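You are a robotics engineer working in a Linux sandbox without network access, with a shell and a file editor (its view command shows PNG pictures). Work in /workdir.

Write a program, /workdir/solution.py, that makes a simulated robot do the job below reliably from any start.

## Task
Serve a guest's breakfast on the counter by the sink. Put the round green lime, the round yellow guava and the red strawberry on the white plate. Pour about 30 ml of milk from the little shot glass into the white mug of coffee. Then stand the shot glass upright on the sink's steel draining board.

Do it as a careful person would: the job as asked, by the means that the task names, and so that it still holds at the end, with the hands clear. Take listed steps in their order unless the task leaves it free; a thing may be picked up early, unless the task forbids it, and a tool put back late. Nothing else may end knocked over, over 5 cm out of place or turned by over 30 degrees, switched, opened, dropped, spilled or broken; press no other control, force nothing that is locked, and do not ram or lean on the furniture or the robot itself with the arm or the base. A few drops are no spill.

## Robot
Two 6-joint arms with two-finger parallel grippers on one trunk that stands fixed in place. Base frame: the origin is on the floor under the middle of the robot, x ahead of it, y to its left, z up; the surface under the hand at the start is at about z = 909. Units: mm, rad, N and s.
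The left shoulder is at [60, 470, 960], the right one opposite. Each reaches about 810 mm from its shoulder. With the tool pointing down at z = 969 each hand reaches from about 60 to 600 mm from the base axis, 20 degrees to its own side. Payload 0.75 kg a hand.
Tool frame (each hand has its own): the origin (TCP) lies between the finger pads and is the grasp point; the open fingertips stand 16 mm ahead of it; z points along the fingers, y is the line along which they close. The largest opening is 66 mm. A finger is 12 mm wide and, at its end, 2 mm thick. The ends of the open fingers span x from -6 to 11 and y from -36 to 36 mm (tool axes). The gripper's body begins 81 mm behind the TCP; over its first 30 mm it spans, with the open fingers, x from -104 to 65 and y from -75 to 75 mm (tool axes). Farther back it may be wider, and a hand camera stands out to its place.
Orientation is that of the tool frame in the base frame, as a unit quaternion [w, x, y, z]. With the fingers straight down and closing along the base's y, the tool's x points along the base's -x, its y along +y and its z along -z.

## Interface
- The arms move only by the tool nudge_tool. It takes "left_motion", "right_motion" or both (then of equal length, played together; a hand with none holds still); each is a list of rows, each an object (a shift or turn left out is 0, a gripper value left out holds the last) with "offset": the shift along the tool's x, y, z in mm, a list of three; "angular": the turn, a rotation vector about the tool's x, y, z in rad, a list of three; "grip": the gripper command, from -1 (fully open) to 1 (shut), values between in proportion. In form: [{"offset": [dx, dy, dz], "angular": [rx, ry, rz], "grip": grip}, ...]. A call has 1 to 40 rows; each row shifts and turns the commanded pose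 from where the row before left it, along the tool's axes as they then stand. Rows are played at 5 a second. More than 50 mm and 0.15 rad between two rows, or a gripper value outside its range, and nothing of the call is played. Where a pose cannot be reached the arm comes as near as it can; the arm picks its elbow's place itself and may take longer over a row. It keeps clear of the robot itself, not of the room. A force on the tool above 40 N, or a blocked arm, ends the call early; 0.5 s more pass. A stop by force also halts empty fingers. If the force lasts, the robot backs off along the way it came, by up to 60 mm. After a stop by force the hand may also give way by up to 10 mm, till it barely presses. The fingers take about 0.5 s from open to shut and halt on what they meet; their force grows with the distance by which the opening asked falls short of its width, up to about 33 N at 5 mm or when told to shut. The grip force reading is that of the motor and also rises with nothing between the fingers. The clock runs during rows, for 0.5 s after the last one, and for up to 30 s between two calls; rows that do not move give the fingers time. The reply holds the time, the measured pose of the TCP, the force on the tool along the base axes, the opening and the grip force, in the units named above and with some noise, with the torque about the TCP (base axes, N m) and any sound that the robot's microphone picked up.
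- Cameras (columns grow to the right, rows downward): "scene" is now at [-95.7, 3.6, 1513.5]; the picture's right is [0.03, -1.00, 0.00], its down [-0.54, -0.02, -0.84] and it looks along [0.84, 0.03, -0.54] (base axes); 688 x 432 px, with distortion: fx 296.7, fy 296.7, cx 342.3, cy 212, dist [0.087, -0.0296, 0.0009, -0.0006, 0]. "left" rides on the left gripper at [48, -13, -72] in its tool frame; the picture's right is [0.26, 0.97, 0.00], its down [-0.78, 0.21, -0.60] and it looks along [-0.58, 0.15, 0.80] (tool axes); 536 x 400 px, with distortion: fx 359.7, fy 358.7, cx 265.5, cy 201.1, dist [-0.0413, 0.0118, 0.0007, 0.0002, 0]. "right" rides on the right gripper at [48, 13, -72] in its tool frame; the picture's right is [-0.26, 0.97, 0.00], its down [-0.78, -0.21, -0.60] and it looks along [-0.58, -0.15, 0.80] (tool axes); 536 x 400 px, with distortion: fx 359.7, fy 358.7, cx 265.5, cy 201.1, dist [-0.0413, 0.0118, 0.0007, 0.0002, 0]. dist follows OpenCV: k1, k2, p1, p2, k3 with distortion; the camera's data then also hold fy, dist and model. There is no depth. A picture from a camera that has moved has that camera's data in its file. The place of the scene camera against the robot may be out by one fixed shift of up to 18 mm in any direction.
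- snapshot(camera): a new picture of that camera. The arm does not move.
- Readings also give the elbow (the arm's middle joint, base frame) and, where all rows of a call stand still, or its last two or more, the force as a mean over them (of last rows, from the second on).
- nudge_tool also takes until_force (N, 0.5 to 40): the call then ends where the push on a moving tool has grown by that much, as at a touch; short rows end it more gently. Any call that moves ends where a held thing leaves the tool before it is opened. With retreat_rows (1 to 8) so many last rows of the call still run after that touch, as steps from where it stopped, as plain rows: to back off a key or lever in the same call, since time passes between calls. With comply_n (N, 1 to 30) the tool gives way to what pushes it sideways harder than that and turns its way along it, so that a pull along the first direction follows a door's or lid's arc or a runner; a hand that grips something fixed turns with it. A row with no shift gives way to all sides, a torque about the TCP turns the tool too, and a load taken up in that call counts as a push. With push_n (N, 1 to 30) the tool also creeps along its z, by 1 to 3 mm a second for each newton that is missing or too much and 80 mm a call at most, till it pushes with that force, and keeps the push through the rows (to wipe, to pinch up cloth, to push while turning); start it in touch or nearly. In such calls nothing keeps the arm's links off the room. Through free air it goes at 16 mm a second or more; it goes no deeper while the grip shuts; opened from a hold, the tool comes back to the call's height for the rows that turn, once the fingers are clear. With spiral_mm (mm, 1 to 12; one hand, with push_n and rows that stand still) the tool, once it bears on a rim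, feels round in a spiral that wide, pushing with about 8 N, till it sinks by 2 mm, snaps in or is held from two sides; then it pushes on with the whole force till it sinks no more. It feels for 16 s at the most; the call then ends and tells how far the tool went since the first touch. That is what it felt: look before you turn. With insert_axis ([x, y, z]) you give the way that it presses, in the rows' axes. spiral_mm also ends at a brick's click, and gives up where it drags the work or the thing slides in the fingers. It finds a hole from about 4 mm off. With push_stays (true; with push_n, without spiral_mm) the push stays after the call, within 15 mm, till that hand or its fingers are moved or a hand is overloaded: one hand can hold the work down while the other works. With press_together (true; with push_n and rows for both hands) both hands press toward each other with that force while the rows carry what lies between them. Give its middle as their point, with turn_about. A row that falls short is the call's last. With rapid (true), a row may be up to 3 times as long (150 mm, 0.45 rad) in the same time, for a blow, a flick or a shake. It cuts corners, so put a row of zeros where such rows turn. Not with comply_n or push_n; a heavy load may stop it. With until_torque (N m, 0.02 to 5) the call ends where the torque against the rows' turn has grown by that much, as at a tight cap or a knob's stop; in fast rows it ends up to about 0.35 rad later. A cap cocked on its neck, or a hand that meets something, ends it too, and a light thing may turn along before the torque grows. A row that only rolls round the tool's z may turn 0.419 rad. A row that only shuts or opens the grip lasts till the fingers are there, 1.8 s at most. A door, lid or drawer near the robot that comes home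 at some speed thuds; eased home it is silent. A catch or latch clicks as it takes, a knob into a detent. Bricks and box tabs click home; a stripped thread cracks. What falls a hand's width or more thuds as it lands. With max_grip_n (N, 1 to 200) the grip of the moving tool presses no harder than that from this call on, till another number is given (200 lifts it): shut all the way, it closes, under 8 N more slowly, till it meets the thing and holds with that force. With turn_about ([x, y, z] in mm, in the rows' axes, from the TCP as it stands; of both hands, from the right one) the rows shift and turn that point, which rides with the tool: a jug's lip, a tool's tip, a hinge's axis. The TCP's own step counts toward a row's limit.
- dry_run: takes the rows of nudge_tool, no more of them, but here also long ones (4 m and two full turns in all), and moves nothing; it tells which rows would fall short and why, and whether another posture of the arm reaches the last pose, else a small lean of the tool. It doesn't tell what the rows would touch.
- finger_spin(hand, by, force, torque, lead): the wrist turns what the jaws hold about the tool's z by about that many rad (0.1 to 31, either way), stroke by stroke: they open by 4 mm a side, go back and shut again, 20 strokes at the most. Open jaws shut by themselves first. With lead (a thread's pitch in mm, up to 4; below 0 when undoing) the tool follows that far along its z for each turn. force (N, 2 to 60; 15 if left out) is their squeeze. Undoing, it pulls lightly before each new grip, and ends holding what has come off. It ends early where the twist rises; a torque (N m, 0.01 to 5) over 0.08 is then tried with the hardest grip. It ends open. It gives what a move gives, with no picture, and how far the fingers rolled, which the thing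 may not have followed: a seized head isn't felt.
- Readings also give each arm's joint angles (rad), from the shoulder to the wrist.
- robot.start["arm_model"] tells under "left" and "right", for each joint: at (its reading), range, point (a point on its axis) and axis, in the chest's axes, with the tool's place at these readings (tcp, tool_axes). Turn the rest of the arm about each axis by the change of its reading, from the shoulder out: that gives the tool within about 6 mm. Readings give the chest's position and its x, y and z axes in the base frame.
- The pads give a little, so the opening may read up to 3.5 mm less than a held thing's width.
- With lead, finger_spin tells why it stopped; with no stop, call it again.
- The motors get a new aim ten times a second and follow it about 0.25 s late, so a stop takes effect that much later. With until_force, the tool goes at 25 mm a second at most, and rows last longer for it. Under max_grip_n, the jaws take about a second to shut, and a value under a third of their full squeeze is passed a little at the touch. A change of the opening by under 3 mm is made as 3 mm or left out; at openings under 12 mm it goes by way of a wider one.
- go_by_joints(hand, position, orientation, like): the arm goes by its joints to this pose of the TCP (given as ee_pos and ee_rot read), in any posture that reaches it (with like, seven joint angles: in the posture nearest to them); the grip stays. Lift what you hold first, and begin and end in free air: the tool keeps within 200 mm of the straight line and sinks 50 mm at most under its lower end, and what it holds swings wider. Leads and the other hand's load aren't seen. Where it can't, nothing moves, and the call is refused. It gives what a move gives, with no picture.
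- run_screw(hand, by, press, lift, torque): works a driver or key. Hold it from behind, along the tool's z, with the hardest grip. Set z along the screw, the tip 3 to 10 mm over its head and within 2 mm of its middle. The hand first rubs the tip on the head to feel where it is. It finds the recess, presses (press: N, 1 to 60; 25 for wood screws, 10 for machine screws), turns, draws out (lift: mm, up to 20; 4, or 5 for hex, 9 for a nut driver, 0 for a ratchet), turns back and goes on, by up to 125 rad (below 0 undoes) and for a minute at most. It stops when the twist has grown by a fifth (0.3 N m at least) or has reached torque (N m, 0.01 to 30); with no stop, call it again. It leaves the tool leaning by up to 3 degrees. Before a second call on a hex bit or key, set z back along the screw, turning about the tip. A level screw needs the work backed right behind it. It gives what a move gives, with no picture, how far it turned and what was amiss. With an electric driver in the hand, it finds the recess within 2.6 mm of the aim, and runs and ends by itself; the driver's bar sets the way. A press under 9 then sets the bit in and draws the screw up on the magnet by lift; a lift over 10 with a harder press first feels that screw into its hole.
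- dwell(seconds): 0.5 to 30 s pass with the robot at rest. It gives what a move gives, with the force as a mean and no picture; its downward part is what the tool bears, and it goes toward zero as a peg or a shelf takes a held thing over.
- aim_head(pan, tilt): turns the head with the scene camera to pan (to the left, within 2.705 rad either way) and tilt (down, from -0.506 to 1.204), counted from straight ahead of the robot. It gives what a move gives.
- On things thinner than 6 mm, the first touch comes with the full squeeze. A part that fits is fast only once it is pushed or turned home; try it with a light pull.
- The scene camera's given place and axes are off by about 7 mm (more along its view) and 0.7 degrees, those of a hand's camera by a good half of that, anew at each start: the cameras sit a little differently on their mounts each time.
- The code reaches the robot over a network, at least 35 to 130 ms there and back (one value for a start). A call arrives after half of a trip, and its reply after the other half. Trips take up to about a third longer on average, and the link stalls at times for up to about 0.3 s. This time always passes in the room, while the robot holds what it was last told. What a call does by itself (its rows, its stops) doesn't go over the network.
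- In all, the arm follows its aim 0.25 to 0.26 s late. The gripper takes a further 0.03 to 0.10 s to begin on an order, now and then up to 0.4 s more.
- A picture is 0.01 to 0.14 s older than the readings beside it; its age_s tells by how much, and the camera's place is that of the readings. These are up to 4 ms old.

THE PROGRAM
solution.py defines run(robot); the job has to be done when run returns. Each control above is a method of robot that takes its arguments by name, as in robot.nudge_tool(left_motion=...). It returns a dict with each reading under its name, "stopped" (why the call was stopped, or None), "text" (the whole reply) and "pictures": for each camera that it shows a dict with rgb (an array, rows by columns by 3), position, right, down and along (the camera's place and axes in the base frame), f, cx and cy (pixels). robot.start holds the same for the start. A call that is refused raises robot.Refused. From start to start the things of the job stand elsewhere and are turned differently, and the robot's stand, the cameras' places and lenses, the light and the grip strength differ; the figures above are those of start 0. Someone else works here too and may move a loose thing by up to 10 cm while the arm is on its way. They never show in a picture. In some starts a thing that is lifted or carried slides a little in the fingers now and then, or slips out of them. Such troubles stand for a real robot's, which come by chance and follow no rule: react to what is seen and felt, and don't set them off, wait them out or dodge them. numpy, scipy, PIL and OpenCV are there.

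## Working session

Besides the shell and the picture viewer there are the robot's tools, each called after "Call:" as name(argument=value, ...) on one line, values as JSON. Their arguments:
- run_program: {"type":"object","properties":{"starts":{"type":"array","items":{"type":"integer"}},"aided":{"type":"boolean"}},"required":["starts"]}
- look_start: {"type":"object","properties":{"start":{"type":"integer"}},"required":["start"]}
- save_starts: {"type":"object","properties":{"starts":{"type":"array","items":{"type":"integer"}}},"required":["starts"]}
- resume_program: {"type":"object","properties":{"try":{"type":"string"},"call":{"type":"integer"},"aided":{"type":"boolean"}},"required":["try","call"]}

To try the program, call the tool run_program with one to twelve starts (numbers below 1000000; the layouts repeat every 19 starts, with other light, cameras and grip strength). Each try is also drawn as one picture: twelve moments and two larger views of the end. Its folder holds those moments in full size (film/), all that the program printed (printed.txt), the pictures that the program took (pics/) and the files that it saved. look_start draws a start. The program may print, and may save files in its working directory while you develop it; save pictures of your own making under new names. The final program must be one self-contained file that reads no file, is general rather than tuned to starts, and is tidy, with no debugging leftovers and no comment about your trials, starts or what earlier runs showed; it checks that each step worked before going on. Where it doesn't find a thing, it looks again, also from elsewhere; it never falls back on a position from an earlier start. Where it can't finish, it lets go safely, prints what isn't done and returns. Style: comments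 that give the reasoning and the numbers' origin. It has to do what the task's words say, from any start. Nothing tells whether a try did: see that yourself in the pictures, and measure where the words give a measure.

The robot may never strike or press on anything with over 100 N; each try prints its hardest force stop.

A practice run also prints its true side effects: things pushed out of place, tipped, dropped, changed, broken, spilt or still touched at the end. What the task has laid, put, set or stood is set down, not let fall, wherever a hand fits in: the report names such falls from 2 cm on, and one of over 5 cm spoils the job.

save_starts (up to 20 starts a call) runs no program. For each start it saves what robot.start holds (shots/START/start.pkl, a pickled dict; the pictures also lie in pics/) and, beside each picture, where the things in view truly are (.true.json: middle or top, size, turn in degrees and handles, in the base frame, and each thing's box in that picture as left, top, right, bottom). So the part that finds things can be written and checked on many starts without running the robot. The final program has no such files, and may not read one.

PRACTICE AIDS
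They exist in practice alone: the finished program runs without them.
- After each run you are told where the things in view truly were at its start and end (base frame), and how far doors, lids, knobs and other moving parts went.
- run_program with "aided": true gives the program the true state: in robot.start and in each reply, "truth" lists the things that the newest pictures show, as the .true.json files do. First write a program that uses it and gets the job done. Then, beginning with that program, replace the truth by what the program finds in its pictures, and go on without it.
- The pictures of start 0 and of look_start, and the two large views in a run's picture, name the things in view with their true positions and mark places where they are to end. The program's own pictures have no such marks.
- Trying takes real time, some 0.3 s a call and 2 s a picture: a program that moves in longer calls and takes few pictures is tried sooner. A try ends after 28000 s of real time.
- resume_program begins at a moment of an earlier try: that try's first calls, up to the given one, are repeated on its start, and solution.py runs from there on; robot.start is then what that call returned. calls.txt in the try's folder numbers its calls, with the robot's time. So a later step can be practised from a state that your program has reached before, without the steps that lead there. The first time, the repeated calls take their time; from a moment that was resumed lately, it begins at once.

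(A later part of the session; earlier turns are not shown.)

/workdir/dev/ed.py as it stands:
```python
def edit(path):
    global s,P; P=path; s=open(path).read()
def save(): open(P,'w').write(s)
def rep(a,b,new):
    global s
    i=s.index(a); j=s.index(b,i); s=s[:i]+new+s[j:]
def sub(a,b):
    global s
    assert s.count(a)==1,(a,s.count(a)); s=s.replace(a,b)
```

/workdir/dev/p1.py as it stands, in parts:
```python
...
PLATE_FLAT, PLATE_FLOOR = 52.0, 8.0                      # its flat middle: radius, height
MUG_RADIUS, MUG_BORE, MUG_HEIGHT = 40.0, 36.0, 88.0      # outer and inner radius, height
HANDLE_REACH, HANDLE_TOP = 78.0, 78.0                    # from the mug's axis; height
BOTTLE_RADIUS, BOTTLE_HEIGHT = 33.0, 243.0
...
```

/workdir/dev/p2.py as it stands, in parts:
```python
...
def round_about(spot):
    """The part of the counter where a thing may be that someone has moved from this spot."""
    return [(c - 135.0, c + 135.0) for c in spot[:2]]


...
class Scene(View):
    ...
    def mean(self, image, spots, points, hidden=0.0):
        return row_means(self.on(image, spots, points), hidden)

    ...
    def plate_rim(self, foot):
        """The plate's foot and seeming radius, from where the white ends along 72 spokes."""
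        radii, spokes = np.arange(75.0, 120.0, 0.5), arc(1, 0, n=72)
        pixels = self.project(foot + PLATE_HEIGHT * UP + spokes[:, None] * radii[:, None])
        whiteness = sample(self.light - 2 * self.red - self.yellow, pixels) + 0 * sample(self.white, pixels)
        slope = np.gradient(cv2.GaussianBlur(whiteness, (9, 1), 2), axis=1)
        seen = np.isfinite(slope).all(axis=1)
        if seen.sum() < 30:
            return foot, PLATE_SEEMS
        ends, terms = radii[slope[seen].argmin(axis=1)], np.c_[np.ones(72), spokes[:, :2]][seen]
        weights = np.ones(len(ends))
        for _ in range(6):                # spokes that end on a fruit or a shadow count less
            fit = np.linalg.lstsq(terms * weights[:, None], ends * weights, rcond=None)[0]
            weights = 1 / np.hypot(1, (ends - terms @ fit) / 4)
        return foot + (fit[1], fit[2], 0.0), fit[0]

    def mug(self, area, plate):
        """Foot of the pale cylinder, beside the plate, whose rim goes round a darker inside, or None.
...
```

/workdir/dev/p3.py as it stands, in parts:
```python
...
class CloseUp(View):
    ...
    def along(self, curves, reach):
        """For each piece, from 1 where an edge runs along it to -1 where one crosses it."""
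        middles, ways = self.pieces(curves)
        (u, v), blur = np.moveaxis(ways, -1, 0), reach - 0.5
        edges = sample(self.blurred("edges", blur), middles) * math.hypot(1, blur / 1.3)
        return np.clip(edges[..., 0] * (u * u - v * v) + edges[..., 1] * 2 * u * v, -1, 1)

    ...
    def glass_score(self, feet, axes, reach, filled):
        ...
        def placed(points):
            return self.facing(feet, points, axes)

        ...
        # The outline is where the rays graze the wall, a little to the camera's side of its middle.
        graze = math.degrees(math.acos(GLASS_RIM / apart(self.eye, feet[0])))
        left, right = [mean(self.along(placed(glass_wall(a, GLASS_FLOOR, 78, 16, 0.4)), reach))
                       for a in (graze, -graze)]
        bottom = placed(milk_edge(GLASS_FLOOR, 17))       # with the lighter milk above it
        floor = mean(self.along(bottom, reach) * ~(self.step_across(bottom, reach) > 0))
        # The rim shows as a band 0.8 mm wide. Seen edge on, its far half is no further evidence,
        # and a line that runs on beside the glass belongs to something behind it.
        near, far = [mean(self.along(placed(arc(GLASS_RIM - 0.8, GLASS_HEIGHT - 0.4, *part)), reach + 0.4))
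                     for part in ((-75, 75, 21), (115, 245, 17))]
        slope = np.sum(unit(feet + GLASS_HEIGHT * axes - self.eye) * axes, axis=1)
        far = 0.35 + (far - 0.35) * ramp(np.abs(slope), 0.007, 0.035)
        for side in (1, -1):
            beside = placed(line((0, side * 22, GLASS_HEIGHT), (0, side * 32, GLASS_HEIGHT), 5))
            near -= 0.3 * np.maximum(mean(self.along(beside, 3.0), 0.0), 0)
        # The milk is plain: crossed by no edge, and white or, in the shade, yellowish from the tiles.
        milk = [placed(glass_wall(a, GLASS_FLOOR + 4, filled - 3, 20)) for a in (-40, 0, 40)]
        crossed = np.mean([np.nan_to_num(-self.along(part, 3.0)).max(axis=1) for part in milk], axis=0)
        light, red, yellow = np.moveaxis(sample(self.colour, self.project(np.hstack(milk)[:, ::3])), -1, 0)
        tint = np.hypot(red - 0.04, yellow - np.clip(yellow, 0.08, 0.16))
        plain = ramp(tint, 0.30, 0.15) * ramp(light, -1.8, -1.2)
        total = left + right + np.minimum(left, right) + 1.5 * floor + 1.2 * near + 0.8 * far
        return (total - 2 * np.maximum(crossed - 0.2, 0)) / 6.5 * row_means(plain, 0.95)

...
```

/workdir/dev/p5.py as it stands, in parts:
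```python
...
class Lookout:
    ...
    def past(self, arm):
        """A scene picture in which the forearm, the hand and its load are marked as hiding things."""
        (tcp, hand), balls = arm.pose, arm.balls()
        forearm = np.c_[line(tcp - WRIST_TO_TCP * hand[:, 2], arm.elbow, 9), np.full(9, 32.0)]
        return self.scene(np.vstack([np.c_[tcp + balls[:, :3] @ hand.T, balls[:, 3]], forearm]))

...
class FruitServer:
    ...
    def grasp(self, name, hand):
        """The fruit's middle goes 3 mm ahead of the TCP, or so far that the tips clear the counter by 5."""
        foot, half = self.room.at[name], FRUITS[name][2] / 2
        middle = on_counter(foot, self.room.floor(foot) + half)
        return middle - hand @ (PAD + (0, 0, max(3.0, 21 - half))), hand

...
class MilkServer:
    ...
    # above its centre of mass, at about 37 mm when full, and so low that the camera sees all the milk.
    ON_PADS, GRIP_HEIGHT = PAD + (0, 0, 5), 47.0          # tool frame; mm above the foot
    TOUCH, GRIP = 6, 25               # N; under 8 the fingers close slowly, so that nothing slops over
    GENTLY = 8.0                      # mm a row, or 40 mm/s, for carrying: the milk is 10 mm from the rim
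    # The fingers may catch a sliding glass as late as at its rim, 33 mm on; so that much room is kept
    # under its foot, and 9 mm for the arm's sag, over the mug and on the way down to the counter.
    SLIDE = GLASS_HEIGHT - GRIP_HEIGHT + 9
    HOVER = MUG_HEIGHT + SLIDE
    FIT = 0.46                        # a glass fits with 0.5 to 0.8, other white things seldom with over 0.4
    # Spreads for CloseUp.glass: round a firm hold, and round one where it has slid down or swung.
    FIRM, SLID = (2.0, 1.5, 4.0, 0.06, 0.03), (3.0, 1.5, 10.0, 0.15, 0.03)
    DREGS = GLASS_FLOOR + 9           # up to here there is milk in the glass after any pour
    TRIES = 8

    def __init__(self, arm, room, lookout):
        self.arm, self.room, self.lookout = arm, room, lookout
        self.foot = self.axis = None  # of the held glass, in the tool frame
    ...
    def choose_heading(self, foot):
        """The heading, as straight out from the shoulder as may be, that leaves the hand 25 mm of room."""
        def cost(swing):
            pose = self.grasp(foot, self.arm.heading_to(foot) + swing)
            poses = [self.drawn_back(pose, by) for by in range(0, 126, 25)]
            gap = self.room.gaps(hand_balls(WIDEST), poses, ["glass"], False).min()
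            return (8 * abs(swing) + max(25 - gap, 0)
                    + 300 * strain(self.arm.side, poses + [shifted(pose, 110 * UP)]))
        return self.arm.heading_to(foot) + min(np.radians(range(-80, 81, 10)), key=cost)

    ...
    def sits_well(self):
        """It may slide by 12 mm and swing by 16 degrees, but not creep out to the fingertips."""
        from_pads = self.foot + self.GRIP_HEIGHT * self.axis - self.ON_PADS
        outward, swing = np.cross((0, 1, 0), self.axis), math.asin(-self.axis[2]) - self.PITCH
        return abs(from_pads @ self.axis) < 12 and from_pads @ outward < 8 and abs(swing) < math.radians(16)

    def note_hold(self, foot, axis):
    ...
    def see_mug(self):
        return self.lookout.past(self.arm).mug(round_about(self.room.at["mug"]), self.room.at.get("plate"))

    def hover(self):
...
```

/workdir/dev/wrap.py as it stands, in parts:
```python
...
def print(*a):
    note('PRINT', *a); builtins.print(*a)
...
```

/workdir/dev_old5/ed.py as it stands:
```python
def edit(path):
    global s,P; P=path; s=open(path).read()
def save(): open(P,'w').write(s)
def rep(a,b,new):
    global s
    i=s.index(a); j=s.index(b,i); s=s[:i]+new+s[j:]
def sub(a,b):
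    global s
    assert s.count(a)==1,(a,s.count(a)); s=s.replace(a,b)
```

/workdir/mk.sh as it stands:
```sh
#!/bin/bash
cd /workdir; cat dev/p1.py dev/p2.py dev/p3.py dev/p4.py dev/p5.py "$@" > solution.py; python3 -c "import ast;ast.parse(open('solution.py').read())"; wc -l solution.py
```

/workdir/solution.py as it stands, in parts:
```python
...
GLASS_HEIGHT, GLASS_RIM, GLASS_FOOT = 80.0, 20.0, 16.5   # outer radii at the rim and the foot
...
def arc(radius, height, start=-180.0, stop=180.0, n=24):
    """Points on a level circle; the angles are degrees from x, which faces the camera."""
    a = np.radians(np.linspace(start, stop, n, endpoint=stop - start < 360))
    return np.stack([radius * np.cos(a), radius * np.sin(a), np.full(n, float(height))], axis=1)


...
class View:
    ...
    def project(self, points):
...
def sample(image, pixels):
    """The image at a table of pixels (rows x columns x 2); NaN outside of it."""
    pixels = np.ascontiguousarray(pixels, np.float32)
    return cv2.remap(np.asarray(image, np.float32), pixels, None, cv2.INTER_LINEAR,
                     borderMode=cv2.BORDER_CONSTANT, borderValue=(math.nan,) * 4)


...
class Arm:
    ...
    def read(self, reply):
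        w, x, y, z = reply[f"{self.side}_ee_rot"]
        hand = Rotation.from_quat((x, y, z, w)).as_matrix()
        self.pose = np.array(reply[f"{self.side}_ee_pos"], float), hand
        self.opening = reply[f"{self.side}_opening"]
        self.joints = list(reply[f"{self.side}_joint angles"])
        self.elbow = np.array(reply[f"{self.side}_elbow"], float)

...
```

```bash
cd /workdir && sed -i 's/\btrials\b/guesses/g' dev/p3.py && cat > /tmp/e.py <<'EOF'
exec(open('dev/ed.py').read())
edit('dev/p2.py')
sub('''        whiteness = sample(self.light - 2 * self.red - self.yellow, pixels) + 0 * sample(self.white, pixels)
''','''        whiteness = sample(self.light - 2 * self.red - self.yellow, pixels)
        whiteness[np.isnan(sample(self.white, pixels))] = np.nan      # where a hand is in the way
''')
save()
edit('dev/p3.py')
sub('''        near, far = [mean(self.along(placed(arc(GLASS_RIM - 0.8, GLASS_HEIGHT - 0.4, *part)), reach + 0.4))
                     for part in ((-75, 75, 21), (115, 245, 17))]
''','''        rim = [arc(GLASS_RIM - 0.8, GLASS_HEIGHT - 0.4, *part) for part in ((-75, 75, 21), (115, 245, 17))]
        near, far = [mean(self.along(placed(half), reach + 0.4)) for half in rim]
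'''.replace('for part in ((-75, 75, 21), (115, 245, 17))]','for part in halves]').replace('        rim = ','        halves = (-75, 75, 21), (115, 245, 17)\n        rim = '))
sub('''        light, red, yellow = np.moveaxis(sample(self.colour, self.project(np.hstack(milk)[:, ::3])), -1, 0)
''','''        colours = sample(self.colour, self.project(np.hstack(milk)[:, ::3]))
        light, red, yellow = np.moveaxis(colours, -1, 0)
''')
save()
edit('dev/p5.py')
sub('''"""The fruit's middle goes 3 mm ahead of the TCP, or so far that the tips clear the counter by 5."""''','''"""The fruit's middle goes 3 mm ahead of the TCP, or so that the tips clear the counter by 5."""''')
sub('''# a glass fits with 0.5 to 0.8, other white things seldom with over 0.4''','''# a glass scores 0.5 to 0.8, other white things seldom over 0.4''')
sub('''"""The heading, as straight out from the shoulder as may be, that leaves the hand 25 mm of room."""''','''"""The heading, as straight out from the shoulder as may be, that leaves 25 mm of room."""''')
sub('''        return abs(from_pads @ self.axis) < 12 and from_pads @ outward < 8 and abs(swing) < math.radians(16)
''','''        slid, crept = from_pads @ self.axis, from_pads @ outward
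        return abs(slid) < 12 and crept < 8 and abs(swing) < math.radians(16)
''')
sub('''        return self.lookout.past(self.arm).mug(round_about(self.room.at["mug"]), self.room.at.get("plate"))
''','''        at = self.room.at
        return self.lookout.past(self.arm).mug(round_about(at["mug"]), at.get("plate"))
''')
save()
EOF
python3 /tmp/e.py; ./mk.sh; awk 'length>105{print FILENAME":"FNR": "length": "$0}' dev/p[1-5].py
python3 - <<'EOF'
import ast,re,collections
src=open('/workdir/solution.py').read(); t=ast.parse(src)
defs=set()
for n in ast.walk(t):
    if isinstance(n,(ast.FunctionDef,ast.ClassDef)): defs.add(n.name)
    if isinstance(n,ast.Name) and isinstance(n.ctx,ast.Store): defs.add(n.id)
    if isinstance(n,ast.Attribute) and isinstance(n.ctx,ast.Store): defs.add(n.attr)
    if isinstance(n,ast.arg): defs.add(n.arg)
uses=collections.Counter()
for n in ast.walk(t):
    if isinstance(n,ast.Name) and isinstance(n.ctx,ast.Load): uses[n.id]+=1
    if isinstance(n,ast.Attribute) and isinstance(n.ctx,ast.Load): uses[n.attr]+=1
print('unused',[d for d in defs if not uses[d]])
for f in ast.walk(t):
    if isinstance(f,ast.FunctionDef):
        st={n.id for n in ast.walk(f) if isinstance(n,ast.Name) and isinstance(n.ctx,ast.Store)}|{a.arg for a in f.args.args}
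        ld={n.id for n in ast.walk(f) if isinstance(n,ast.Name) and isinstance(n.ctx,ast.Load)}
        if st-ld-{'_'}: print(f.name,st-ld)
EOF
```

```text
1655 solution.py
dev/p2.py:241: 106:         cells = sample(other, self.project(np.stack([xs, ys, np.full(xs.shape, COUNTER)], axis=-1))) > 0.5
dev/p5.py:131: 106:             to_do = [name for name in self.missing() if name in self.room.at and tries[name] < self.TRIES]
dev/p5.py:307: 106:     return float(np.mean(r * r * (np.arccos(dry) - dry * np.sqrt(1 - dry * dry)))) * (z[-1] - z[0]) / 1000
dev/p5.py:334: 106:     GENTLY = 8.0                      # mm a row, or 40 mm/s, for carrying: the milk is 10 mm from the rim
dev/p5.py:670: 106:             gap = self.room.gaps(np.vstack([hand_balls(WIDEST), self.arm.load]), [pose], clutter=False)[0]
unused ['MUG_BORE', 'run', '_']
```

```bash
cd /workdir && cat > /tmp/e.py <<'EOF'
exec(open('dev/ed.py').read())
edit('dev/p1.py')
sub('''MUG_RADIUS, MUG_BORE, MUG_HEIGHT = 40.0, 36.0, 88.0      # outer and inner radius, height
''','''MUG_RADIUS, MUG_HEIGHT = 40.0, 88.0                      # its wall is 4 mm thick
''')
save()
EOF
python3 /tmp/e.py; ./mk.sh
```

```text
1655 solution.py
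```

Call:
run_program(starts=[54,55,56,57,58,59])

```text
start 54: the program ran to its end; ended at 144 s after 122 calls; force stops 0; side effects: none; picture: runs/037_start54/film.png
truly, at the start (base frame, mm): strawberry middle [469.0, -417.0, 937.0], turned 171.0 degrees; side plate top [540.0, -100.0, 931.0], turned -90.0 degrees; guava middle [593.0, -329.0, 946.0], turned 62.0 degrees; lime middle [519.0, -269.0, 944.0], turned 145.0 degrees; shot glass middle [588.0, 200.0, 963.0], turned 83.0 degrees; coffee mug middle [524.0, 91.0, 967.0], turned 69.0 degrees; draining board top [610.0, 335.0, 923.0], turned -90.0 degrees; sponge middle [550.0, -590.0, 939.0]; large plate dial middle [672.0, -365.0, 974.0], turned to 0.0 degrees (shut 0.0, open 240.0); hot plate plug middle [680.0, -546.0, 940.0], turned 104.0 degrees
truly, at the end (base frame, mm): strawberry middle [513.0, -117.0, 945.0], turned -165.0 degrees; side plate top [538.0, -97.0, 931.0], turned -91.0 degrees; guava middle [563.0, -110.0, 954.0], turned 77.0 degrees; lime middle [544.0, -60.0, 952.0], turned -156.0 degrees; shot glass middle [614.0, 332.0, 963.0], turned 117.0 degrees; coffee mug middle [524.0, 91.0, 967.0], turned 69.0 degrees; draining board top [610.0, 335.0, 923.0], turned -90.0 degrees; sponge middle [550.0, -590.0, 939.0]; large plate dial middle [672.0, -365.0, 974.0], turned to 0.0 degrees (shut 0.0, open 240.0)
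truly, parts that move: large plate dial turns from 0 (shut) to 240 (open) degrees: 0 at the start, 0 to 0 on the way, 0 at the end; small plate dial turns from 0 (shut) to 240 (open) degrees: 0 at the start, 0 to 0 on the way, 0 at the end; coffee maker lid turns from 0 (shut) to 88 (open) degrees: -0 at the start, -0 to -0 on the way, -0 at the end; tap spout turns from -60 (shut) to 45 (open) degrees: 0 at the start, 0 to 0 on the way, 0 at the end; cold tap turns from 0 (shut) to 120 (open) degrees: 0 at the start, 0 to 0 on the way, 0 at the end
Breakfast is served, with 28 ml of milk in the coffee.

start 55: the program ran to its end; ended at 276 s after 235 calls; force stops 1, the hardest at 40 N; side effects: mug tipped; mug was pushed out of place; picture: runs/037_start55/film.png
truly, at the start (base frame, mm): strawberry middle [556.0, -436.0, 937.0], turned -57.0 degrees; side plate top [531.0, -60.0, 931.0], turned 180.0 degrees; guava middle [568.0, -276.0, 946.0], turned 44.0 degrees; lime middle [490.0, -340.0, 944.0], turned 161.0 degrees; shot glass middle [500.0, 100.0, 963.0], turned -8.0 degrees; coffee mug middle [554.0, 215.0, 967.0], turned 92.0 degrees; draining board top [610.0, 335.0, 923.0], turned -90.0 degrees; sponge middle [550.0, -590.0, 939.0]; large plate dial middle [672.0, -365.0, 974.0], turned to 0.0 degrees (shut 0.0, open 240.0); hot plate plug middle [680.0, -546.0, 940.0], turned 104.0 degrees
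truly, at the end (base frame, mm): strawberry middle [490.0, -78.0, 946.0], turned -84.0 degrees; side plate top [531.0, -60.0, 931.0], turned 180.0 degrees; guava middle [559.0, -88.0, 954.0], turned 40.0 degrees; lime middle [510.0, -31.0, 952.0], turned -107.0 degrees; shot glass middle [500.0, 94.0, 963.0], turned 1.0 degrees; coffee mug middle [560.0, 250.0, 966.0], turned 97.0 degrees; draining board top [610.0, 335.0, 923.0], turned -90.0 degrees; sponge middle [550.0, -590.0, 939.0]; large plate dial middle [672.0, -365.0, 974.0], turned to 0.0 degrees (shut 0.0, open 240.0); hot plate plug middle [680.0, -546.0, 940.0], turned 104.0 degrees
truly, parts that move: large plate dial turns from 0 (shut) to 240 (open) degrees: 0 at the start, 0 to 0 on the way, 0 at the end; small plate dial turns from 0 (shut) to 240 (open) degrees: 0 at the start, 0 to 0 on the way, 0 at the end; coffee maker lid turns from 0 (shut) to 88 (open) degrees: -0 at the start, -0 to -0 on the way, -0 at the end
Looking for the guava again: the right arm stopped: stopped in row 1 (right hand): the held thing left the tool; the commanded pose is now the measured one.
Trying again with the glass: the milk's level is in doubt.
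Trying again with the glass: the left arm stopped: stopped in row 1 (left hand): the force on the tool passed its limit at 40 N (the readings are from after the stop); the commanded pose is now the measured one.
Trying again with the glass: it does not sit in the fingers as it was taken.
Trying again with the glass: the mug does not show.
Trying again with the glass: the mug does not show.
Trying again with the glass: the mug does not show.
Trying again with the glass: the mug does not show.
Trying again with the glass: the mug does not show.
Not done: 8 ml of milk are poured, not 30; the glass is not seen standing on the draining board.

start 56: the program ran to its end; ended at 123 s after 97 calls; force stops 0; side effects: none; picture: runs/037_start56/film.png
truly, at the start (base frame, mm): strawberry middle [284.0, -464.0, 937.0], turned 43.0 degrees; side plate top [327.0, -210.0, 931.0], turned 94.0 degrees; guava middle [408.0, -479.0, 946.0], turned -121.0 degrees; lime middle [305.0, -405.0, 944.0], turned -88.0 degrees; shot glass middle [353.0, 93.0, 963.0], turned 146.0 degrees; coffee mug middle [382.0, -28.0, 967.0], turned -153.0 degrees; draining board top [410.0, 235.0, 923.0], turned -90.0 degrees; side plate middle [327.0, -210.0, 935.0], turned 94.0 degrees; small plate dial middle [472.0, -255.0, 974.0], turned to 0.0 degrees (shut 0.0, open 240.0); large plate dial middle [472.0, -465.0, 974.0], turned to 0.0 degrees (shut 0.0, open 240.0); lid middle [505.0, 147.0, 1158.0], turned -115.0 degrees; tap spout middle [687.0, 496.0, 1097.0], turned to 0.0 degrees (shut -60.0, open 45.0); water bottle middle [505.0, 147.0, 1043.0], turned -115.0 degrees; hot plate middle [590.0, -350.0, 957.0], turned -90.0 degrees; sink stopper middle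 [550.0, 765.0, 937.0], turned -90.0 degrees
truly, at the end (base frame, mm): strawberry middle [290.0, -207.0, 947.0], turned 51.0 degrees; side plate top [327.0, -210.0, 931.0], turned 94.0 degrees; guava middle [346.0, -233.0, 954.0], turned -159.0 degrees; lime middle [328.0, -175.0, 952.0], turned -99.0 degrees; shot glass middle [406.0, 233.0, 963.0], turned 163.0 degrees; coffee mug middle [382.0, -28.0, 967.0], turned -153.0 degrees; draining board top [410.0, 235.0, 923.0], turned -90.0 degrees; large plate dial middle [472.0, -465.0, 974.0], turned to 0.0 degrees (shut 0.0, open 240.0); sponge middle [350.0, -690.0, 939.0]; hot plate plug middle [480.0, -647.0, 940.0], turned 104.0 degrees; small plate dial middle [472.0, -255.0, 974.0], turned to 0.0 degrees (shut 0.0, open 240.0); side plate middle [327.0, -210.0, 935.0], turned 94.0 degrees; hot plate middle [590.0, -350.0, 957.0], turned -90.0 degrees; lid middle [505.0, 147.0, 1158.0], turned -115.0 degrees; tap spout middle [687.0, 496.0, 1097.0], turned to 0.0 degrees (shut -60.0, open 45.0); water bottle middle [505.0, 147.0, 1043.0], turned -115.0 degrees
truly, parts that move: small plate dial turns from 0 (shut) to 240 (open) degrees: 0 at the start, 0 to 0 on the way, 0 at the end; large plate dial turns from 0 (shut) to 240 (open) degrees: 0 at the start, 0 to 0 on the way, 0 at the end; tap spout turns from -60 (shut) to 45 (open) degrees: 0 at the start, 0 to 0 on the way, 0 at the end
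Breakfast is served, with 28 ml of milk in the coffee.

start 57: the program ran to its end; ended at 140 s after 113 calls; force stops 0; side effects: none; picture: runs/037_start57/film.png
truly, at the start (base frame, mm): strawberry middle [334.0, -424.0, 937.0], turned -126.0 degrees; side plate top [390.0, -150.0, 931.0], turned -90.0 degrees; guava middle [405.0, -453.0, 946.0], turned -74.0 degrees; lime middle [399.0, -297.0, 944.0], turned 75.0 degrees; shot glass middle [426.0, 158.0, 963.0], turned 91.0 degrees; coffee mug middle [468.0, 18.0, 967.0], turned -170.0 degrees; draining board top [460.0, 285.0, 923.0], turned -90.0 degrees; side plate middle [390.0, -150.0, 935.0], turned -90.0 degrees; small plate dial middle [522.0, -205.0, 974.0], turned to 0.0 degrees (shut 0.0, open 240.0); lid middle [555.0, 197.0, 1158.0], turned -115.0 degrees; water bottle middle [555.0, 197.0, 1043.0], turned -115.0 degrees; large plate dial middle [522.0, -415.0, 974.0], turned to 0.0 degrees (shut 0.0, open 240.0); lid middle [562.0, 122.0, 1158.0], turned -85.0 degrees; tap spout middle [737.0, 546.0, 1097.0], turned to 0.0 degrees (shut -60.0, open 45.0)
truly, at the end (base frame, mm): strawberry middle [361.0, -164.0, 945.0], turned -149.0 degrees; side plate top [390.0, -150.0, 931.0], turned -90.0 degrees; guava middle [417.0, -162.0, 954.0], turned -65.0 degrees; lime middle [385.0, -118.0, 952.0], turned 81.0 degrees; shot glass middle [458.0, 286.0, 963.0], turned 120.0 degrees; coffee mug middle [468.0, 18.0, 967.0], turned -170.0 degrees; draining board top [460.0, 285.0, 923.0], turned -90.0 degrees; large plate dial middle [522.0, -415.0, 974.0], turned to 0.0 degrees (shut 0.0, open 240.0); sponge middle [400.0, -640.0, 939.0]; hot plate plug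 middle [530.0, -596.0, 940.0], turned 104.0 degrees; lid middle [555.0, 197.0, 1158.0], turned -115.0 degrees; small plate dial middle [522.0, -205.0, 974.0], turned to 0.0 degrees (shut 0.0, open 240.0); water bottle middle [555.0, 197.0, 1043.0], turned -115.0 degrees; side plate middle [390.0, -150.0, 935.0], turned -90.0 degrees; hot plate middle [640.0, -300.0, 957.0], turned -90.0 degrees; lid middle [562.0, 122.0, 1158.0], turned -85.0 degrees
truly, parts that move: small plate dial turns from 0 (shut) to 240 (open) degrees: 0 at the start, 0 to 0 on the way, 0 at the end; large plate dial turns from 0 (shut) to 240 (open) degrees: 0 at the start, 0 to 0 on the way, 0 at the end; tap spout turns from -60 (shut) to 45 (open) degrees: 0 at the start, 0 to 0 on the way, 0 at the end; coffee maker lid turns from 0 (shut) to 88 (open) degrees: -0 at the start, -0 to -0 on the way, -0 at the end
Breakfast is served, with 30 ml of milk in the coffee.

start 58: the program ran to its end; ended at 130 s after 96 calls; force stops 0; side effects: none; picture: runs/037_start58/film.png
truly, at the start (base frame, mm): strawberry middle [291.0, -517.0, 937.0], turned -151.0 degrees; side plate top [340.0, -150.0, 931.0], turned -90.0 degrees; guava middle [395.0, -362.0, 946.0], turned -22.0 degrees; lime middle [307.0, -292.0, 944.0], turned 113.0 degrees; shot glass middle [405.0, 150.0, 963.0], turned -86.0 degrees; coffee mug middle [386.0, 38.0, 967.0], turned 29.0 degrees; draining board top [410.0, 285.0, 923.0], turned -90.0 degrees; small plate dial middle [472.0, -205.0, 974.0], turned to 0.0 degrees (shut 0.0, open 240.0); large plate dial middle [472.0, -415.0, 974.0], turned to 0.0 degrees (shut 0.0, open 240.0); side plate middle [340.0, -150.0, 935.0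], turned -90.0 degrees; lid middle [505.0, 197.0, 1158.0], turned -115.0 degrees; water bottle middle [505.0, 197.0, 1043.0], turned -115.0 degrees; tap spout middle [687.0, 546.0, 1097.0], turned to 0.0 degrees (shut -60.0, open 45.0); hot plate middle [590.0, -300.0, 957.0], turned -90.0 degrees; lid middle [512.0, 122.0, 1158.0], turned -85.0 degrees; water bottle middle [512.0, 122.0, 1043.0], turned -85.0 degrees
truly, at the end (base frame, mm): strawberry middle [316.0, -166.0, 945.0], turned -162.0 degrees; side plate top [340.0, -150.0, 931.0], turned -90.0 degrees; guava middle [372.0, -164.0, 954.0], turned -55.0 degrees; lime middle [335.0, -116.0, 952.0], turned 101.0 degrees; shot glass middle [413.0, 287.0, 963.0], turned -72.0 degrees; coffee mug middle [386.0, 38.0, 967.0], turned 29.0 degrees; draining board top [410.0, 285.0, 923.0], turned -90.0 degrees; large plate dial middle [472.0, -415.0, 974.0], turned to 0.0 degrees (shut 0.0, open 240.0); sponge middle [350.0, -640.0, 939.0]; hot plate plug middle [480.0, -597.0, 940.0], turned 104.0 degrees; lid middle [505.0, 197.0, 1158.0], turned -115.0 degrees; small plate dial middle [472.0, -205.0, 974.0], turned to 0.0 degrees (shut 0.0, open 240.0); water bottle middle [505.0, 197.0, 1043.0], turned -115.0 degrees; side plate middle [340.0, -150.0, 935.0], turned -90.0 degrees; hot plate middle [590.0, -300.0, 957.0], turned -90.0 degrees; tap spout middle [687.0, 546.0, 1097.0], turned to 0.0 degrees (shut -60.0, open 45.0)
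truly, parts that move: small plate dial turns from 0 (shut) to 240 (open) degrees: 0 at the start, 0 to 0 on the way, 0 at the end; large plate dial turns from 0 (shut) to 240 (open) degrees: 0 at the start, 0 to 0 on the way, 0 at the end; tap spout turns from -60 (shut) to 45 (open) degrees: 0 at the start, 0 to 0 on the way, 0 at the end; coffee maker lid turns from 0 (shut) to 88 (open) degrees: -0 at the start, -0 to -0 on the way, -0 at the end
Breakfast is served, with 29 ml of milk in the coffee.

start 59: the program ran to its end; ended at 142 s after 104 calls; force stops 0; side effects: none; picture: runs/037_start59/film.png
truly, at the start (base frame, mm): strawberry middle [358.0, -430.0, 937.0], turned 17.0 degrees; side plate top [390.0, -150.0, 931.0], turned -90.0 degrees; guava middle [452.0, -381.0, 946.0], turned 106.0 degrees; lime middle [336.0, -358.0, 944.0], turned -40.0 degrees; shot glass middle [320.0, 84.0, 963.0], turned 0.0 degrees; coffee mug middle [443.0, 50.0, 967.0], turned 104.0 degrees; draining board top [460.0, 285.0, 923.0], turned -90.0 degrees; side plate middle [390.0, -150.0, 935.0], turned -90.0 degrees; small plate dial middle [522.0, -205.0, 974.0], turned to 0.0 degrees (shut 0.0, open 240.0); lid middle [555.0, 197.0, 1158.0], turned -115.0 degrees; water bottle middle [555.0, 197.0, 1043.0], turned -115.0 degrees; large plate dial middle [522.0, -415.0, 974.0], turned to 0.0 degrees (shut 0.0, open 240.0); lid middle [562.0, 122.0, 1158.0], turned -85.0 degrees; tap spout middle [737.0, 546.0, 1097.0], turned to 0.0 degrees (shut -60.0, open 45.0)
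truly, at the end (base frame, mm): strawberry middle [366.0, -160.0, 946.0], turned 45.0 degrees; side plate top [390.0, -150.0, 931.0], turned -90.0 degrees; guava middle [407.0, -178.0, 954.0], turned 152.0 degrees; lime middle [391.0, -122.0, 952.0], turned -30.0 degrees; shot glass middle [450.0, 287.0, 963.0], turned 31.0 degrees; coffee mug middle [443.0, 50.0, 967.0], turned 104.0 degrees; draining board top [460.0, 285.0, 923.0], turned -90.0 degrees; large plate dial middle [522.0, -415.0, 974.0], turned to 0.2 degrees (shut 0.0, open 240.0); sponge middle [400.0, -640.0, 939.0]; hot plate plug middle [530.0, -597.0, 940.0], turned 105.0 degrees; lid middle [555.0, 197.0, 1158.0], turned -115.0 degrees; small plate dial middle [522.0, -205.0, 974.0], turned to 0.0 degrees (shut 0.0, open 240.0); water bottle middle [555.0, 197.0, 1043.0], turned -115.0 degrees; side plate middle [390.0, -150.0, 935.0], turned -90.0 degrees; lid middle [562.0, 122.0, 1158.0], turned -85.0 degrees; hot plate middle [640.0, -300.0, 957.0], turned -90.0 degrees
truly, parts that move: small plate dial turns from 0 (shut) to 240 (open) degrees: 0 at the start, 0 to 0 on the way, 0 at the end; large plate dial turns from 0 (shut) to 240 (open) degrees: 0 at the start, 0 to 0.2 on the way, 0.2 at the end; tap spout turns from -60 (shut) to 45 (open) degrees: 0 at the start, 0 to 0 on the way, 0 at the end; coffee maker lid turns from 0 (shut) to 88 (open) degrees: -0 at the start, -0 to -0 on the way, -0 at the end
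Breakfast is served, with 31 ml of milk in the coffee.
```

View /workdir/runs/037_start55/film.png

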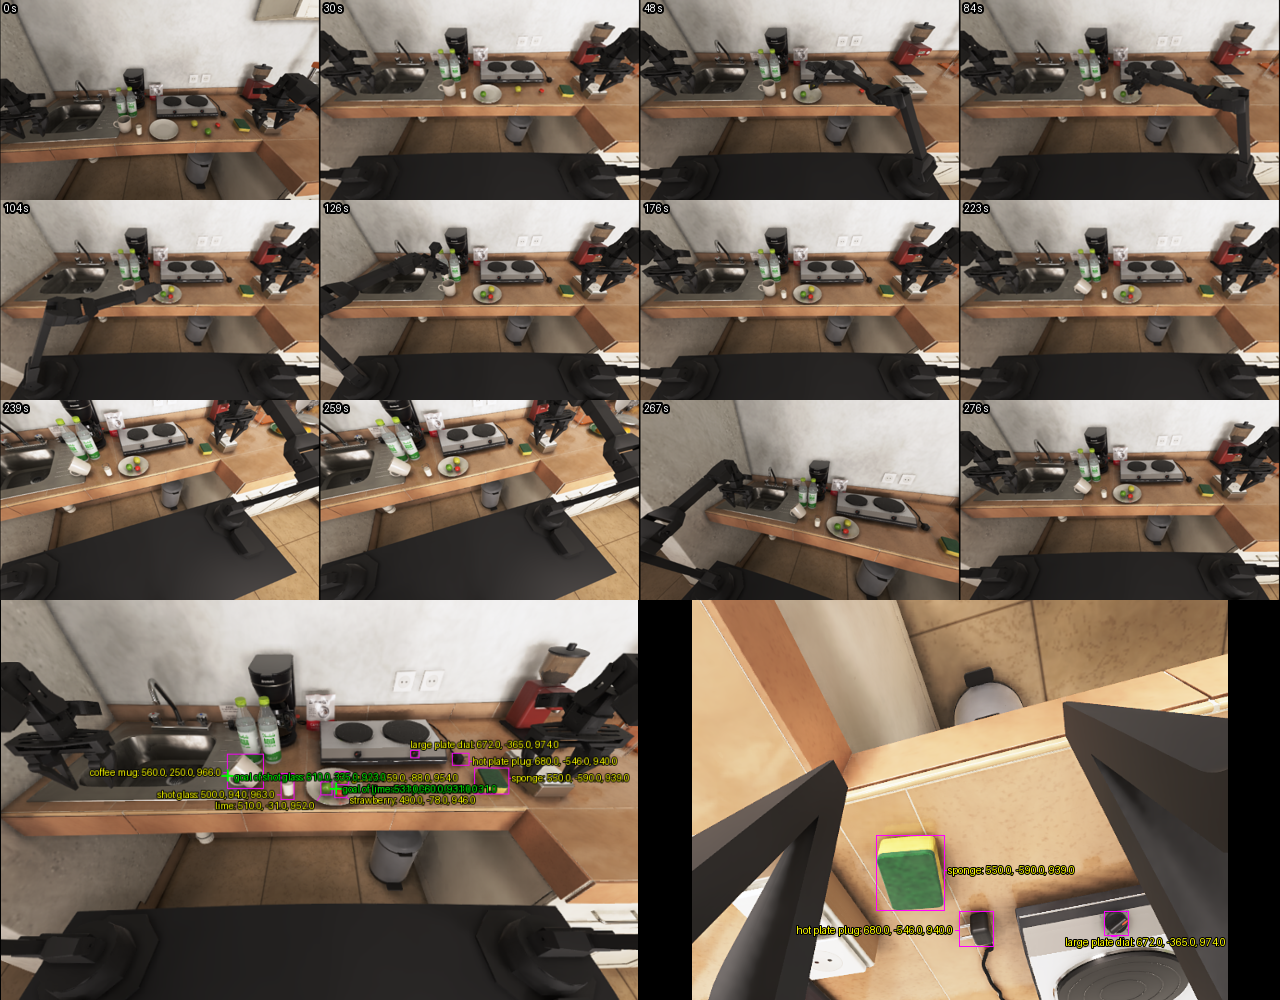

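```bash
cd /workdir && head -c 1500 runs/037_start55/calls.txt; echo; wc runs/037_start55/calls.txt; ls runs/037_start55/pics | wc -l; ls runs/037_start55/pics | grep png | tr '\n' ' '; ls runs/037_start55/film
```

```text
1 0.8 s go_by_joints
2 1.6 s go_by_joints
3 2.9 s aim_head
4 3.0 s snapshot
5 5.5 s nudge_tool
6 5.6 s snapshot
7 8.0 s nudge_tool
8 8.1 s snapshot
9 10.0 s nudge_tool
10 10.8 s nudge_tool
11 11.6 s nudge_tool
12 12.4 s nudge_tool
13 13.2 s nudge_tool
14 14.0 s nudge_tool
15 14.1 s snapshot
16 17.4 s nudge_tool
17 18.8 s nudge_tool
18 21.7 s nudge_tool
19 21.8 s snapshot
20 22.0 s snapshot
21 23.2 s nudge_tool
22 24.2 s nudge_tool
23 25.6 s nudge_tool
24 26.6 s nudge_tool
25 29.6 s nudge_tool
26 30.8 s aim_head
27 30.9 s snapshot
28 33.5 s nudge_tool
29 33.6 s snapshot
30 35.2 s nudge_tool
31 35.3 s snapshot
32 37.2 s nudge_tool
33 38.0 s nudge_tool
34 38.9 s nudge_tool
35 39.7 s nudge_tool
36 40.5 s nudge_tool
37 41.3 s nudge_tool
38 41.4 s snapshot
39 44.1 s nudge_tool
40 45.5 s nudge_tool
41 47.6 s nudge_tool
42 47.8 s snapshot
43 47.9 s snapshot
44 49.2 s nudge_tool
45 50.0 s nudge_tool
46 50.8 s nudge_tool
47 51.6 s nudge_tool
48 52.4 s nudge_tool
49 53.8 s nudge_tool
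50 54.9 s nudge_tool
51 55.9 s nudge_tool
52 57.5 s nudge_tool
53 58.4 s go_by_joints
54 61.0 s dwell
55 64.0 s nudge_tool
56 65.1 s aim_head
57 65.2 s snapshot
58 67.6 s nudge_tool
59 67.7 s snapshot
60 70.7 s nudge_tool
61 70.8 s snapshot
62 72.7 s nudge_tool
63 73.5 s nudge_tool
64 74.3 s nudge_tool
65 75.1 s nudge_tool
66 75.9 s nudge_tool
67 76.0 s snapshot
68 79.3 s nudge_tool
69 80.8 s nudge_tool
70 83.9 s nudge_tool
71 84.0 s snapshot
72 84.2 s snapshot
73 85.4 s nudge_tool
74 86.7 s nudge_tool
75 8
 235  940 5036 runs/037_start55/calls.txt
112
000_left.png 000_right.png 000_scene.png 004_scene.png 006_right.png 008_right.png 017_right.png 022_scene.png 023_right.png 031_scene.png 033_right.png 035_right.png 043_right.png 048_scene.png 049_right.png 065_scene.png 067_right.png 070_right.png 077_right.png 082_scene.png 083_right.png 097_scene.png 099_scene.png 101_left.png 104_left.png 112_left.png 115_left.png 120_left.png 123_left.png 124_scene.png 130_left.png 135_left.png 144_left.png 171_scene.png 173_left.png 177_left.png 182_left.png 186_left.png 190_left.png 194_left.png 211_scene.png 213_scene.png 215_scene.png 221_scene.png 223_scene.png 225_scene.png 231_scene.png 233_scene.png 235_scene.png 241_scene.png 243_scene.png 245_scene.png 251_scene.png 253_scene.png 255_scene.png 261_scene.png 00_0s.png
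01_30s.png
02_48s.png
03_84s.png
04_104s.png
05_126s.png
06_176s.png
07_223s.png
08_239s.png
09_259s.png
10_267s.png
11_276s.png
```

```bash
cd /workdir && cp solution.py sol_037.py && ./mk.sh dev/wrap.py
```

```text
1729 solution.py
```

Call:
run_program(starts=[55,59], aided=true)

```text
start 55: the program ran to its end; ended at 104 s after 93 calls; force stops 1, the hardest at 40 N; side effects: shot is still touched; picture: runs/038_start55/film.png
truly, at the start (base frame, mm): strawberry middle [556.0, -436.0, 937.0], turned -57.0 degrees; side plate top [531.0, -60.0, 931.0], turned 180.0 degrees; guava middle [568.0, -276.0, 946.0], turned 44.0 degrees; lime middle [490.0, -340.0, 944.0], turned 161.0 degrees; shot glass middle [500.0, 100.0, 963.0], turned -8.0 degrees; coffee mug middle [554.0, 215.0, 967.0], turned 92.0 degrees; draining board top [610.0, 335.0, 923.0], turned -90.0 degrees; sponge middle [550.0, -590.0, 939.0]; large plate dial middle [672.0, -365.0, 974.0], turned to 0.0 degrees (shut 0.0, open 240.0); hot plate plug middle [680.0, -546.0, 940.0], turned 104.0 degrees
truly, at the end (base frame, mm): strawberry middle [490.0, -75.0, 945.0], turned -89.0 degrees; side plate top [531.0, -60.0, 931.0], turned 179.0 degrees; guava middle [553.0, -78.0, 954.0], turned 83.0 degrees; lime middle [501.0, -33.0, 952.0], turned -38.0 degrees; shot glass middle [459.0, 158.0, 1012.0], turned 40.0 degrees; coffee mug middle [554.0, 215.0, 967.0], turned 92.0 degrees; water bottle middle [712.0, 172.0, 1043.0], turned -85.0 degrees; side plate middle [531.0, -60.0, 935.0], turned 179.0 degrees; water bottle middle [705.0, 247.0, 1043.0], turned -115.0 degrees; lid middle [712.0, 172.0, 1158.0], turned -85.0 degrees; lid middle [705.0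, 247.0, 1158.0], turned -115.0 degrees; sponge middle [550.0, -590.0, 939.0]; small plate dial middle [672.0, -155.0, 974.0], turned to 0.0 degrees (shut 0.0, open 240.0); coffee jug middle [857.0, 149.0, 1013.0], turned -128.0 degrees; large plate dial middle [672.0, -365.0, 974.0], turned to 0.0 degrees (shut 0.0, open 240.0); hot plate plug middle [680.0, -546.0, 940.0], turned 104.0 degrees
truly, parts that move: large plate dial turns from 0 (shut) to 240 (open) degrees: 0 at the start, 0 to 0 on the way, 0 at the end; small plate dial turns from 0 (shut) to 240 (open) degrees: 0 at the start, 0 to 0 on the way, 0 at the end
Trying again with the glass: it does not sit in the fingers as it was taken.
Trying again with the glass: the left arm stopped: stopped in row 2 (left hand): the force on the tool passed its limit at 40 N (the readings are from after the stop); the commanded pose is now the measured one.
Trying again with the glass: the left arm refused a move: it found no way there; nothing moved.
Trying again with the glass: the left arm refused a move: it found no way there; nothing moved.
Trying again with the glass: the left arm refused a move: it found no way there; nothing moved.
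Trying again with the glass: the left arm refused a move: it found no way there; nothing moved.
Trying again with the glass: the left arm refused a move: it found no way there; nothing moved.
Trying again with the glass: the left arm refused a move: it found no way there; nothing moved.
Giving up a step: the left arm refused a move: it found no way there; nothing moved.
Giving up a step: the left hand is not empty.
Not done: 0 ml of milk are poured, not 30; the glass is not seen standing on the draining board.

start 59: the program ran to its end; ended at 133 s after 102 calls; force stops 0; side effects: none; picture: runs/038_start59/film.png
truly, at the start (base frame, mm): strawberry middle [358.0, -430.0, 937.0], turned 17.0 degrees; side plate top [390.0, -150.0, 931.0], turned -90.0 degrees; guava middle [452.0, -381.0, 946.0], turned 106.0 degrees; lime middle [336.0, -358.0, 944.0], turned -40.0 degrees; shot glass middle [320.0, 84.0, 963.0], turned 0.0 degrees; coffee mug middle [443.0, 50.0, 967.0], turned 104.0 degrees; draining board top [460.0, 285.0, 923.0], turned -90.0 degrees; side plate middle [390.0, -150.0, 935.0], turned -90.0 degrees; small plate dial middle [522.0, -205.0, 974.0], turned to 0.0 degrees (shut 0.0, open 240.0); lid middle [555.0, 197.0, 1158.0], turned -115.0 degrees; water bottle middle [555.0, 197.0, 1043.0], turned -115.0 degrees; large plate dial middle [522.0, -415.0, 974.0], turned to 0.0 degrees (shut 0.0, open 240.0); lid middle [562.0, 122.0, 1158.0], turned -85.0 degrees; tap spout middle [737.0, 546.0, 1097.0], turned to 0.0 degrees (shut -60.0, open 45.0)
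truly, at the end (base frame, mm): strawberry middle [364.0, -154.0, 945.0], turned 28.0 degrees; side plate top [390.0, -150.0, 931.0], turned -90.0 degrees; guava middle [407.0, -178.0, 954.0], turned 151.0 degrees; lime middle [392.0, -120.0, 952.0], turned -30.0 degrees; shot glass middle [453.0, 288.0, 963.0], turned 32.0 degrees; coffee mug middle [443.0, 50.0, 967.0], turned 104.0 degrees; draining board top [460.0, 285.0, 923.0], turned -90.0 degrees; large plate dial middle [522.0, -415.0, 974.0], turned to 0.1 degrees (shut 0.0, open 240.0); sponge middle [400.0, -640.0, 939.0]; hot plate plug middle [530.0, -597.0, 940.0], turned 104.0 degrees; lid middle [555.0, 197.0, 1158.0], turned -115.0 degrees; small plate dial middle [522.0, -205.0, 974.0], turned to 0.0 degrees (shut 0.0, open 240.0); water bottle middle [555.0, 197.0, 1043.0], turned -115.0 degrees; side plate middle [390.0, -150.0, 935.0], turned -90.0 degrees; lid middle [562.0, 122.0, 1158.0], turned -85.0 degrees; hot plate middle [640.0, -300.0, 957.0], turned -90.0 degrees
truly, parts that move: small plate dial turns from 0 (shut) to 240 (open) degrees: 0 at the start, 0 to 0 on the way, 0 at the end; large plate dial turns from 0 (shut) to 240 (open) degrees: 0 at the start, 0 to 0.1 on the way, 0.1 at the end; tap spout turns from -60 (shut) to 45 (open) degrees: 0 at the start, 0 to 0 on the way, 0 at the end; coffee maker lid turns from 0 (shut) to 88 (open) degrees: -0 at the start, -0 to -0 on the way, -0 at the end
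Breakfast is served, with 28 ml of milk in the coffee.
```

```bash
cd /workdir && cut -c1-170 runs/038_start55/notes.txt | sed -n '/survey.*/,$p' | tail -42; echo; grep -v "glass err\|scene" runs/038_start59/notes.txt | head -32 | cut -c1-140
```

```text
 15 see lime err [0.9,2.2]
 15 sag -0.4 true -0.5
 17 grip right 49 49.0 tcp [531.6,-21.0,954.5] off [-0.8,1.5,-2.0] F [23.0,24.0,3.0]
 22 survey bo [-2,0] pl [1,3] mu [-2,6] gl [9,3] li [2,3] gu [4,1] st [7,1]
 24 see guava err [1.8,0.4]
 26 see guava err [-0.1,-0.1]
 29 see guava err [-1.4,-0.5]
 30 grip right 0 41.2 tcp [569.7,-273.6,947.5] off [-0.7,0.8,-1.5] F [21.0,8.0,1.0]
 33 scene plate [-0.7,4.0]
 34 see guava err [0.2,1.9]
 34 sag -2.3 true -2.0
 38 grip right 53 52.8 tcp [559.2,-70.2,962.6] off [1.6,-0.8,2.3] F [-2.0,-2.0,-7.0]
 43 survey bo [-7,-2] pl [-5,2] mu [-7,5] gl [3,3] li [-4,1] gu [-3,1] st [2,0]
 45 see strawberry err [5.2,0.0]
 47 see strawberry err [0.9,0.9]
 49 see strawberry err [0.6,1.3]
 50 grip right 0 31.3 tcp [556.9,-430.7,942.0] off [-0.6,1.4,-2.0] F [-2.0,-1.0,4.0]
 53 scene plate [-2.9,4.9]
 54 see strawberry err [0.2,1.6]
 54 sag 0.1 true 0.4
 56 grip right 43 42.9 tcp [498.9,-76.4,951.9] off [-0.9,-1.0,-2.5] F [-8.0,-7.0,-3.0]
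 61 survey bo [-8,-1] pl [-5,3] mu [-8,6] gl [3,3] li [-4,2] gu [-2,2] st [-2,2]
 63 survey bo [-8,-1] pl [-5,3] mu [-8,6] gl [3,3] li [-4,2] gu [-2,1] st [-1,2]
 65 glass err [2.9,-8.2] 7.6 tool o+104 y-13 h-55 sw+3-1 fit 0.82 tilt 0 level 68.75
 68 glass err [1.4,-5.9] 5.6 tool o+41 y+5 h-26 sw-0-2 fit 0.81 tilt 0 level 69.0
 73 glass err [-0.6,-4.9] 4.4 tool o-2 y+1 h+0 sw+2-0 fit 0.78 tilt 0 level 69.5
 74 grip left 0 34.8 tcp [499.6,92.8,978.8] off [-0.2,-0.1,-2.3] F [0.0,0.0,-0.0]
 75 grip left 0 34.2 tcp [499.5,92.8,978.8] off [-0.3,-0.1,-2.3] F [3.0,-3.0,1.0]
 77 glass err [-3.6,-6.0] 9.6 tool o-3 y-0 h-11 sw+0+1 fit 0.43 tilt 15
 77 glass err [-1.5,-5.3] 8.6 tool o-6 y-1 h-12 sw+14+1 fit 0.72 tilt 15 level 72.75
 77 PRINT Trying again with the glass: it does not sit in the fingers as it was taken.
 79 TEXT stopped in row 2 (left hand): the force on the tool passed its limit at 40 N (the readings are from after the stop); the commanded pose is now the measured one
 79 PRINT Trying again with the glass: the left arm stopped: stopped in row 2 (left hand): the force on the tool passed its limit at 40 N (the readings are from after the
 80 PRINT Trying again with the glass: the left arm refused a move: it found no way there; nothing moved.
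 81 PRINT Trying again with the glass: the left arm refused a move: it found no way there; nothing moved.
 82 PRINT Trying again with the glass: the left arm refused a move: it found no way there; nothing moved.
 83 PRINT Trying again with the glass: the left arm refused a move: it found no way there; nothing moved.
 84 PRINT Trying again with the glass: the left arm refused a move: it found no way there; nothing moved.
 85 PRINT Trying again with the glass: the left arm refused a move: it found no way there; nothing moved.
 86 PRINT Giving up a step: the left arm refused a move: it found no way there; nothing moved.
 86 PRINT Giving up a step: the left hand is not empty.
 86 PRINT Not done: 0 ml of milk are poured, not 30; the glass is not seen standing on the draining board.

  5 survey bo [6,-1] pl [11,-1] mu [10,-2] gl [14,-4] li [13,-4] gu [15,-4] st [14,-3]
  7 see lime err [4.2,-1.1]
  9 see lime err [1.2,-0.1]
 11 see lime err [-1.0,0.9]
 12 grip right 0 37.5 tcp [339.2,-360.9,943.4] off [0.2,-0.4,-3.1] F [4.0,0.0,5.0]
 16 see lime err [-3.0,5.2]
 16 sag 3.5 true -1.4
 18 grip right 50 49.5 tcp [394.2,-119.1,955.8] off [-0.9,0.3,-2.1] F [2.0,2.0,1.0]
 23 survey bo [-1,2] pl [4,1] mu [3,1] gl [7,-1] li [5,0] gu [8,-1] st [7,-1]
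 25 see guava err [4.0,-3.4]
 27 see guava err [2.2,-2.0]
 29 see guava err [0.7,-0.4]
 30 grip right 0 43.0 tcp [456.9,-381.4,945.8] off [0.5,-0.4,-3.2] F [1.0,-1.0,6.0]
 34 see guava err [-0.9,4.4]
 34 sag -2.5 true -0.7
 36 grip right 55 55.0 tcp [406.8,-172.8,953.6] off [0.8,-0.5,-3.2] F [4.0,3.0,2.0]
 41 survey bo [-8,2] pl [-3,2] mu [-4,2] gl [-1,-1] li [-4,0] gu [-3,1] st [0,0]
 43 see strawberry err [2.9,-4.2]
 45 see strawberry err [1.3,-2.0]
 47 see strawberry err [-0.7,-0.3]
 52 see strawberry err [-0.5,-0.5]
 53 grip right 0 28.8 tcp [359.4,-430.9,945.1] off [-0.9,-0.9,1.1] F [6.0,-0.0,-0.0]
 57 see strawberry err [-1.3,5.7]
 57 sag -1.5 true 0.2
 59 grip right 41 40.8 tcp [351.1,-149.9,955.5] off [-0.9,2.0,-0.6] F [-1.0,-0.0,-1.0]
 64 survey bo [-8,2] pl [-4,2] mu [-3,1] gl [-1,1] li [-5,-1] gu [-3,1] st [-4,1]
 66 survey bo [-8,2] pl [-4,2] mu [-5,2] gl [-5,0] li [-4,-1] gu [-3,0] st [-4,1]
 73 grip left 0 35.0 tcp [314.0,72.7,978.1] off [0.5,-2.4,1.1] F [-4.0,6.0,0.0]
 74 grip left 0 34.8 tcp [313.8,72.6,978.1] off [0.3,-2.5,1.1] F [-4.0,9.0,0.0]
 83 LIP along 5.6 across -4.7 up 27.7 read-true [-3.9,-7.2,0.9] tilt read 72.8 true 74
 85 tip -48.9 1 5.0 tilt 73.3 mug err [-3.1,-1.9]
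 96 grip left 42 42.5 tcp [451.1,277.6,973.3] off [-1.4,0.7,-1.9] F [1.0,-2.0,6.0]
```

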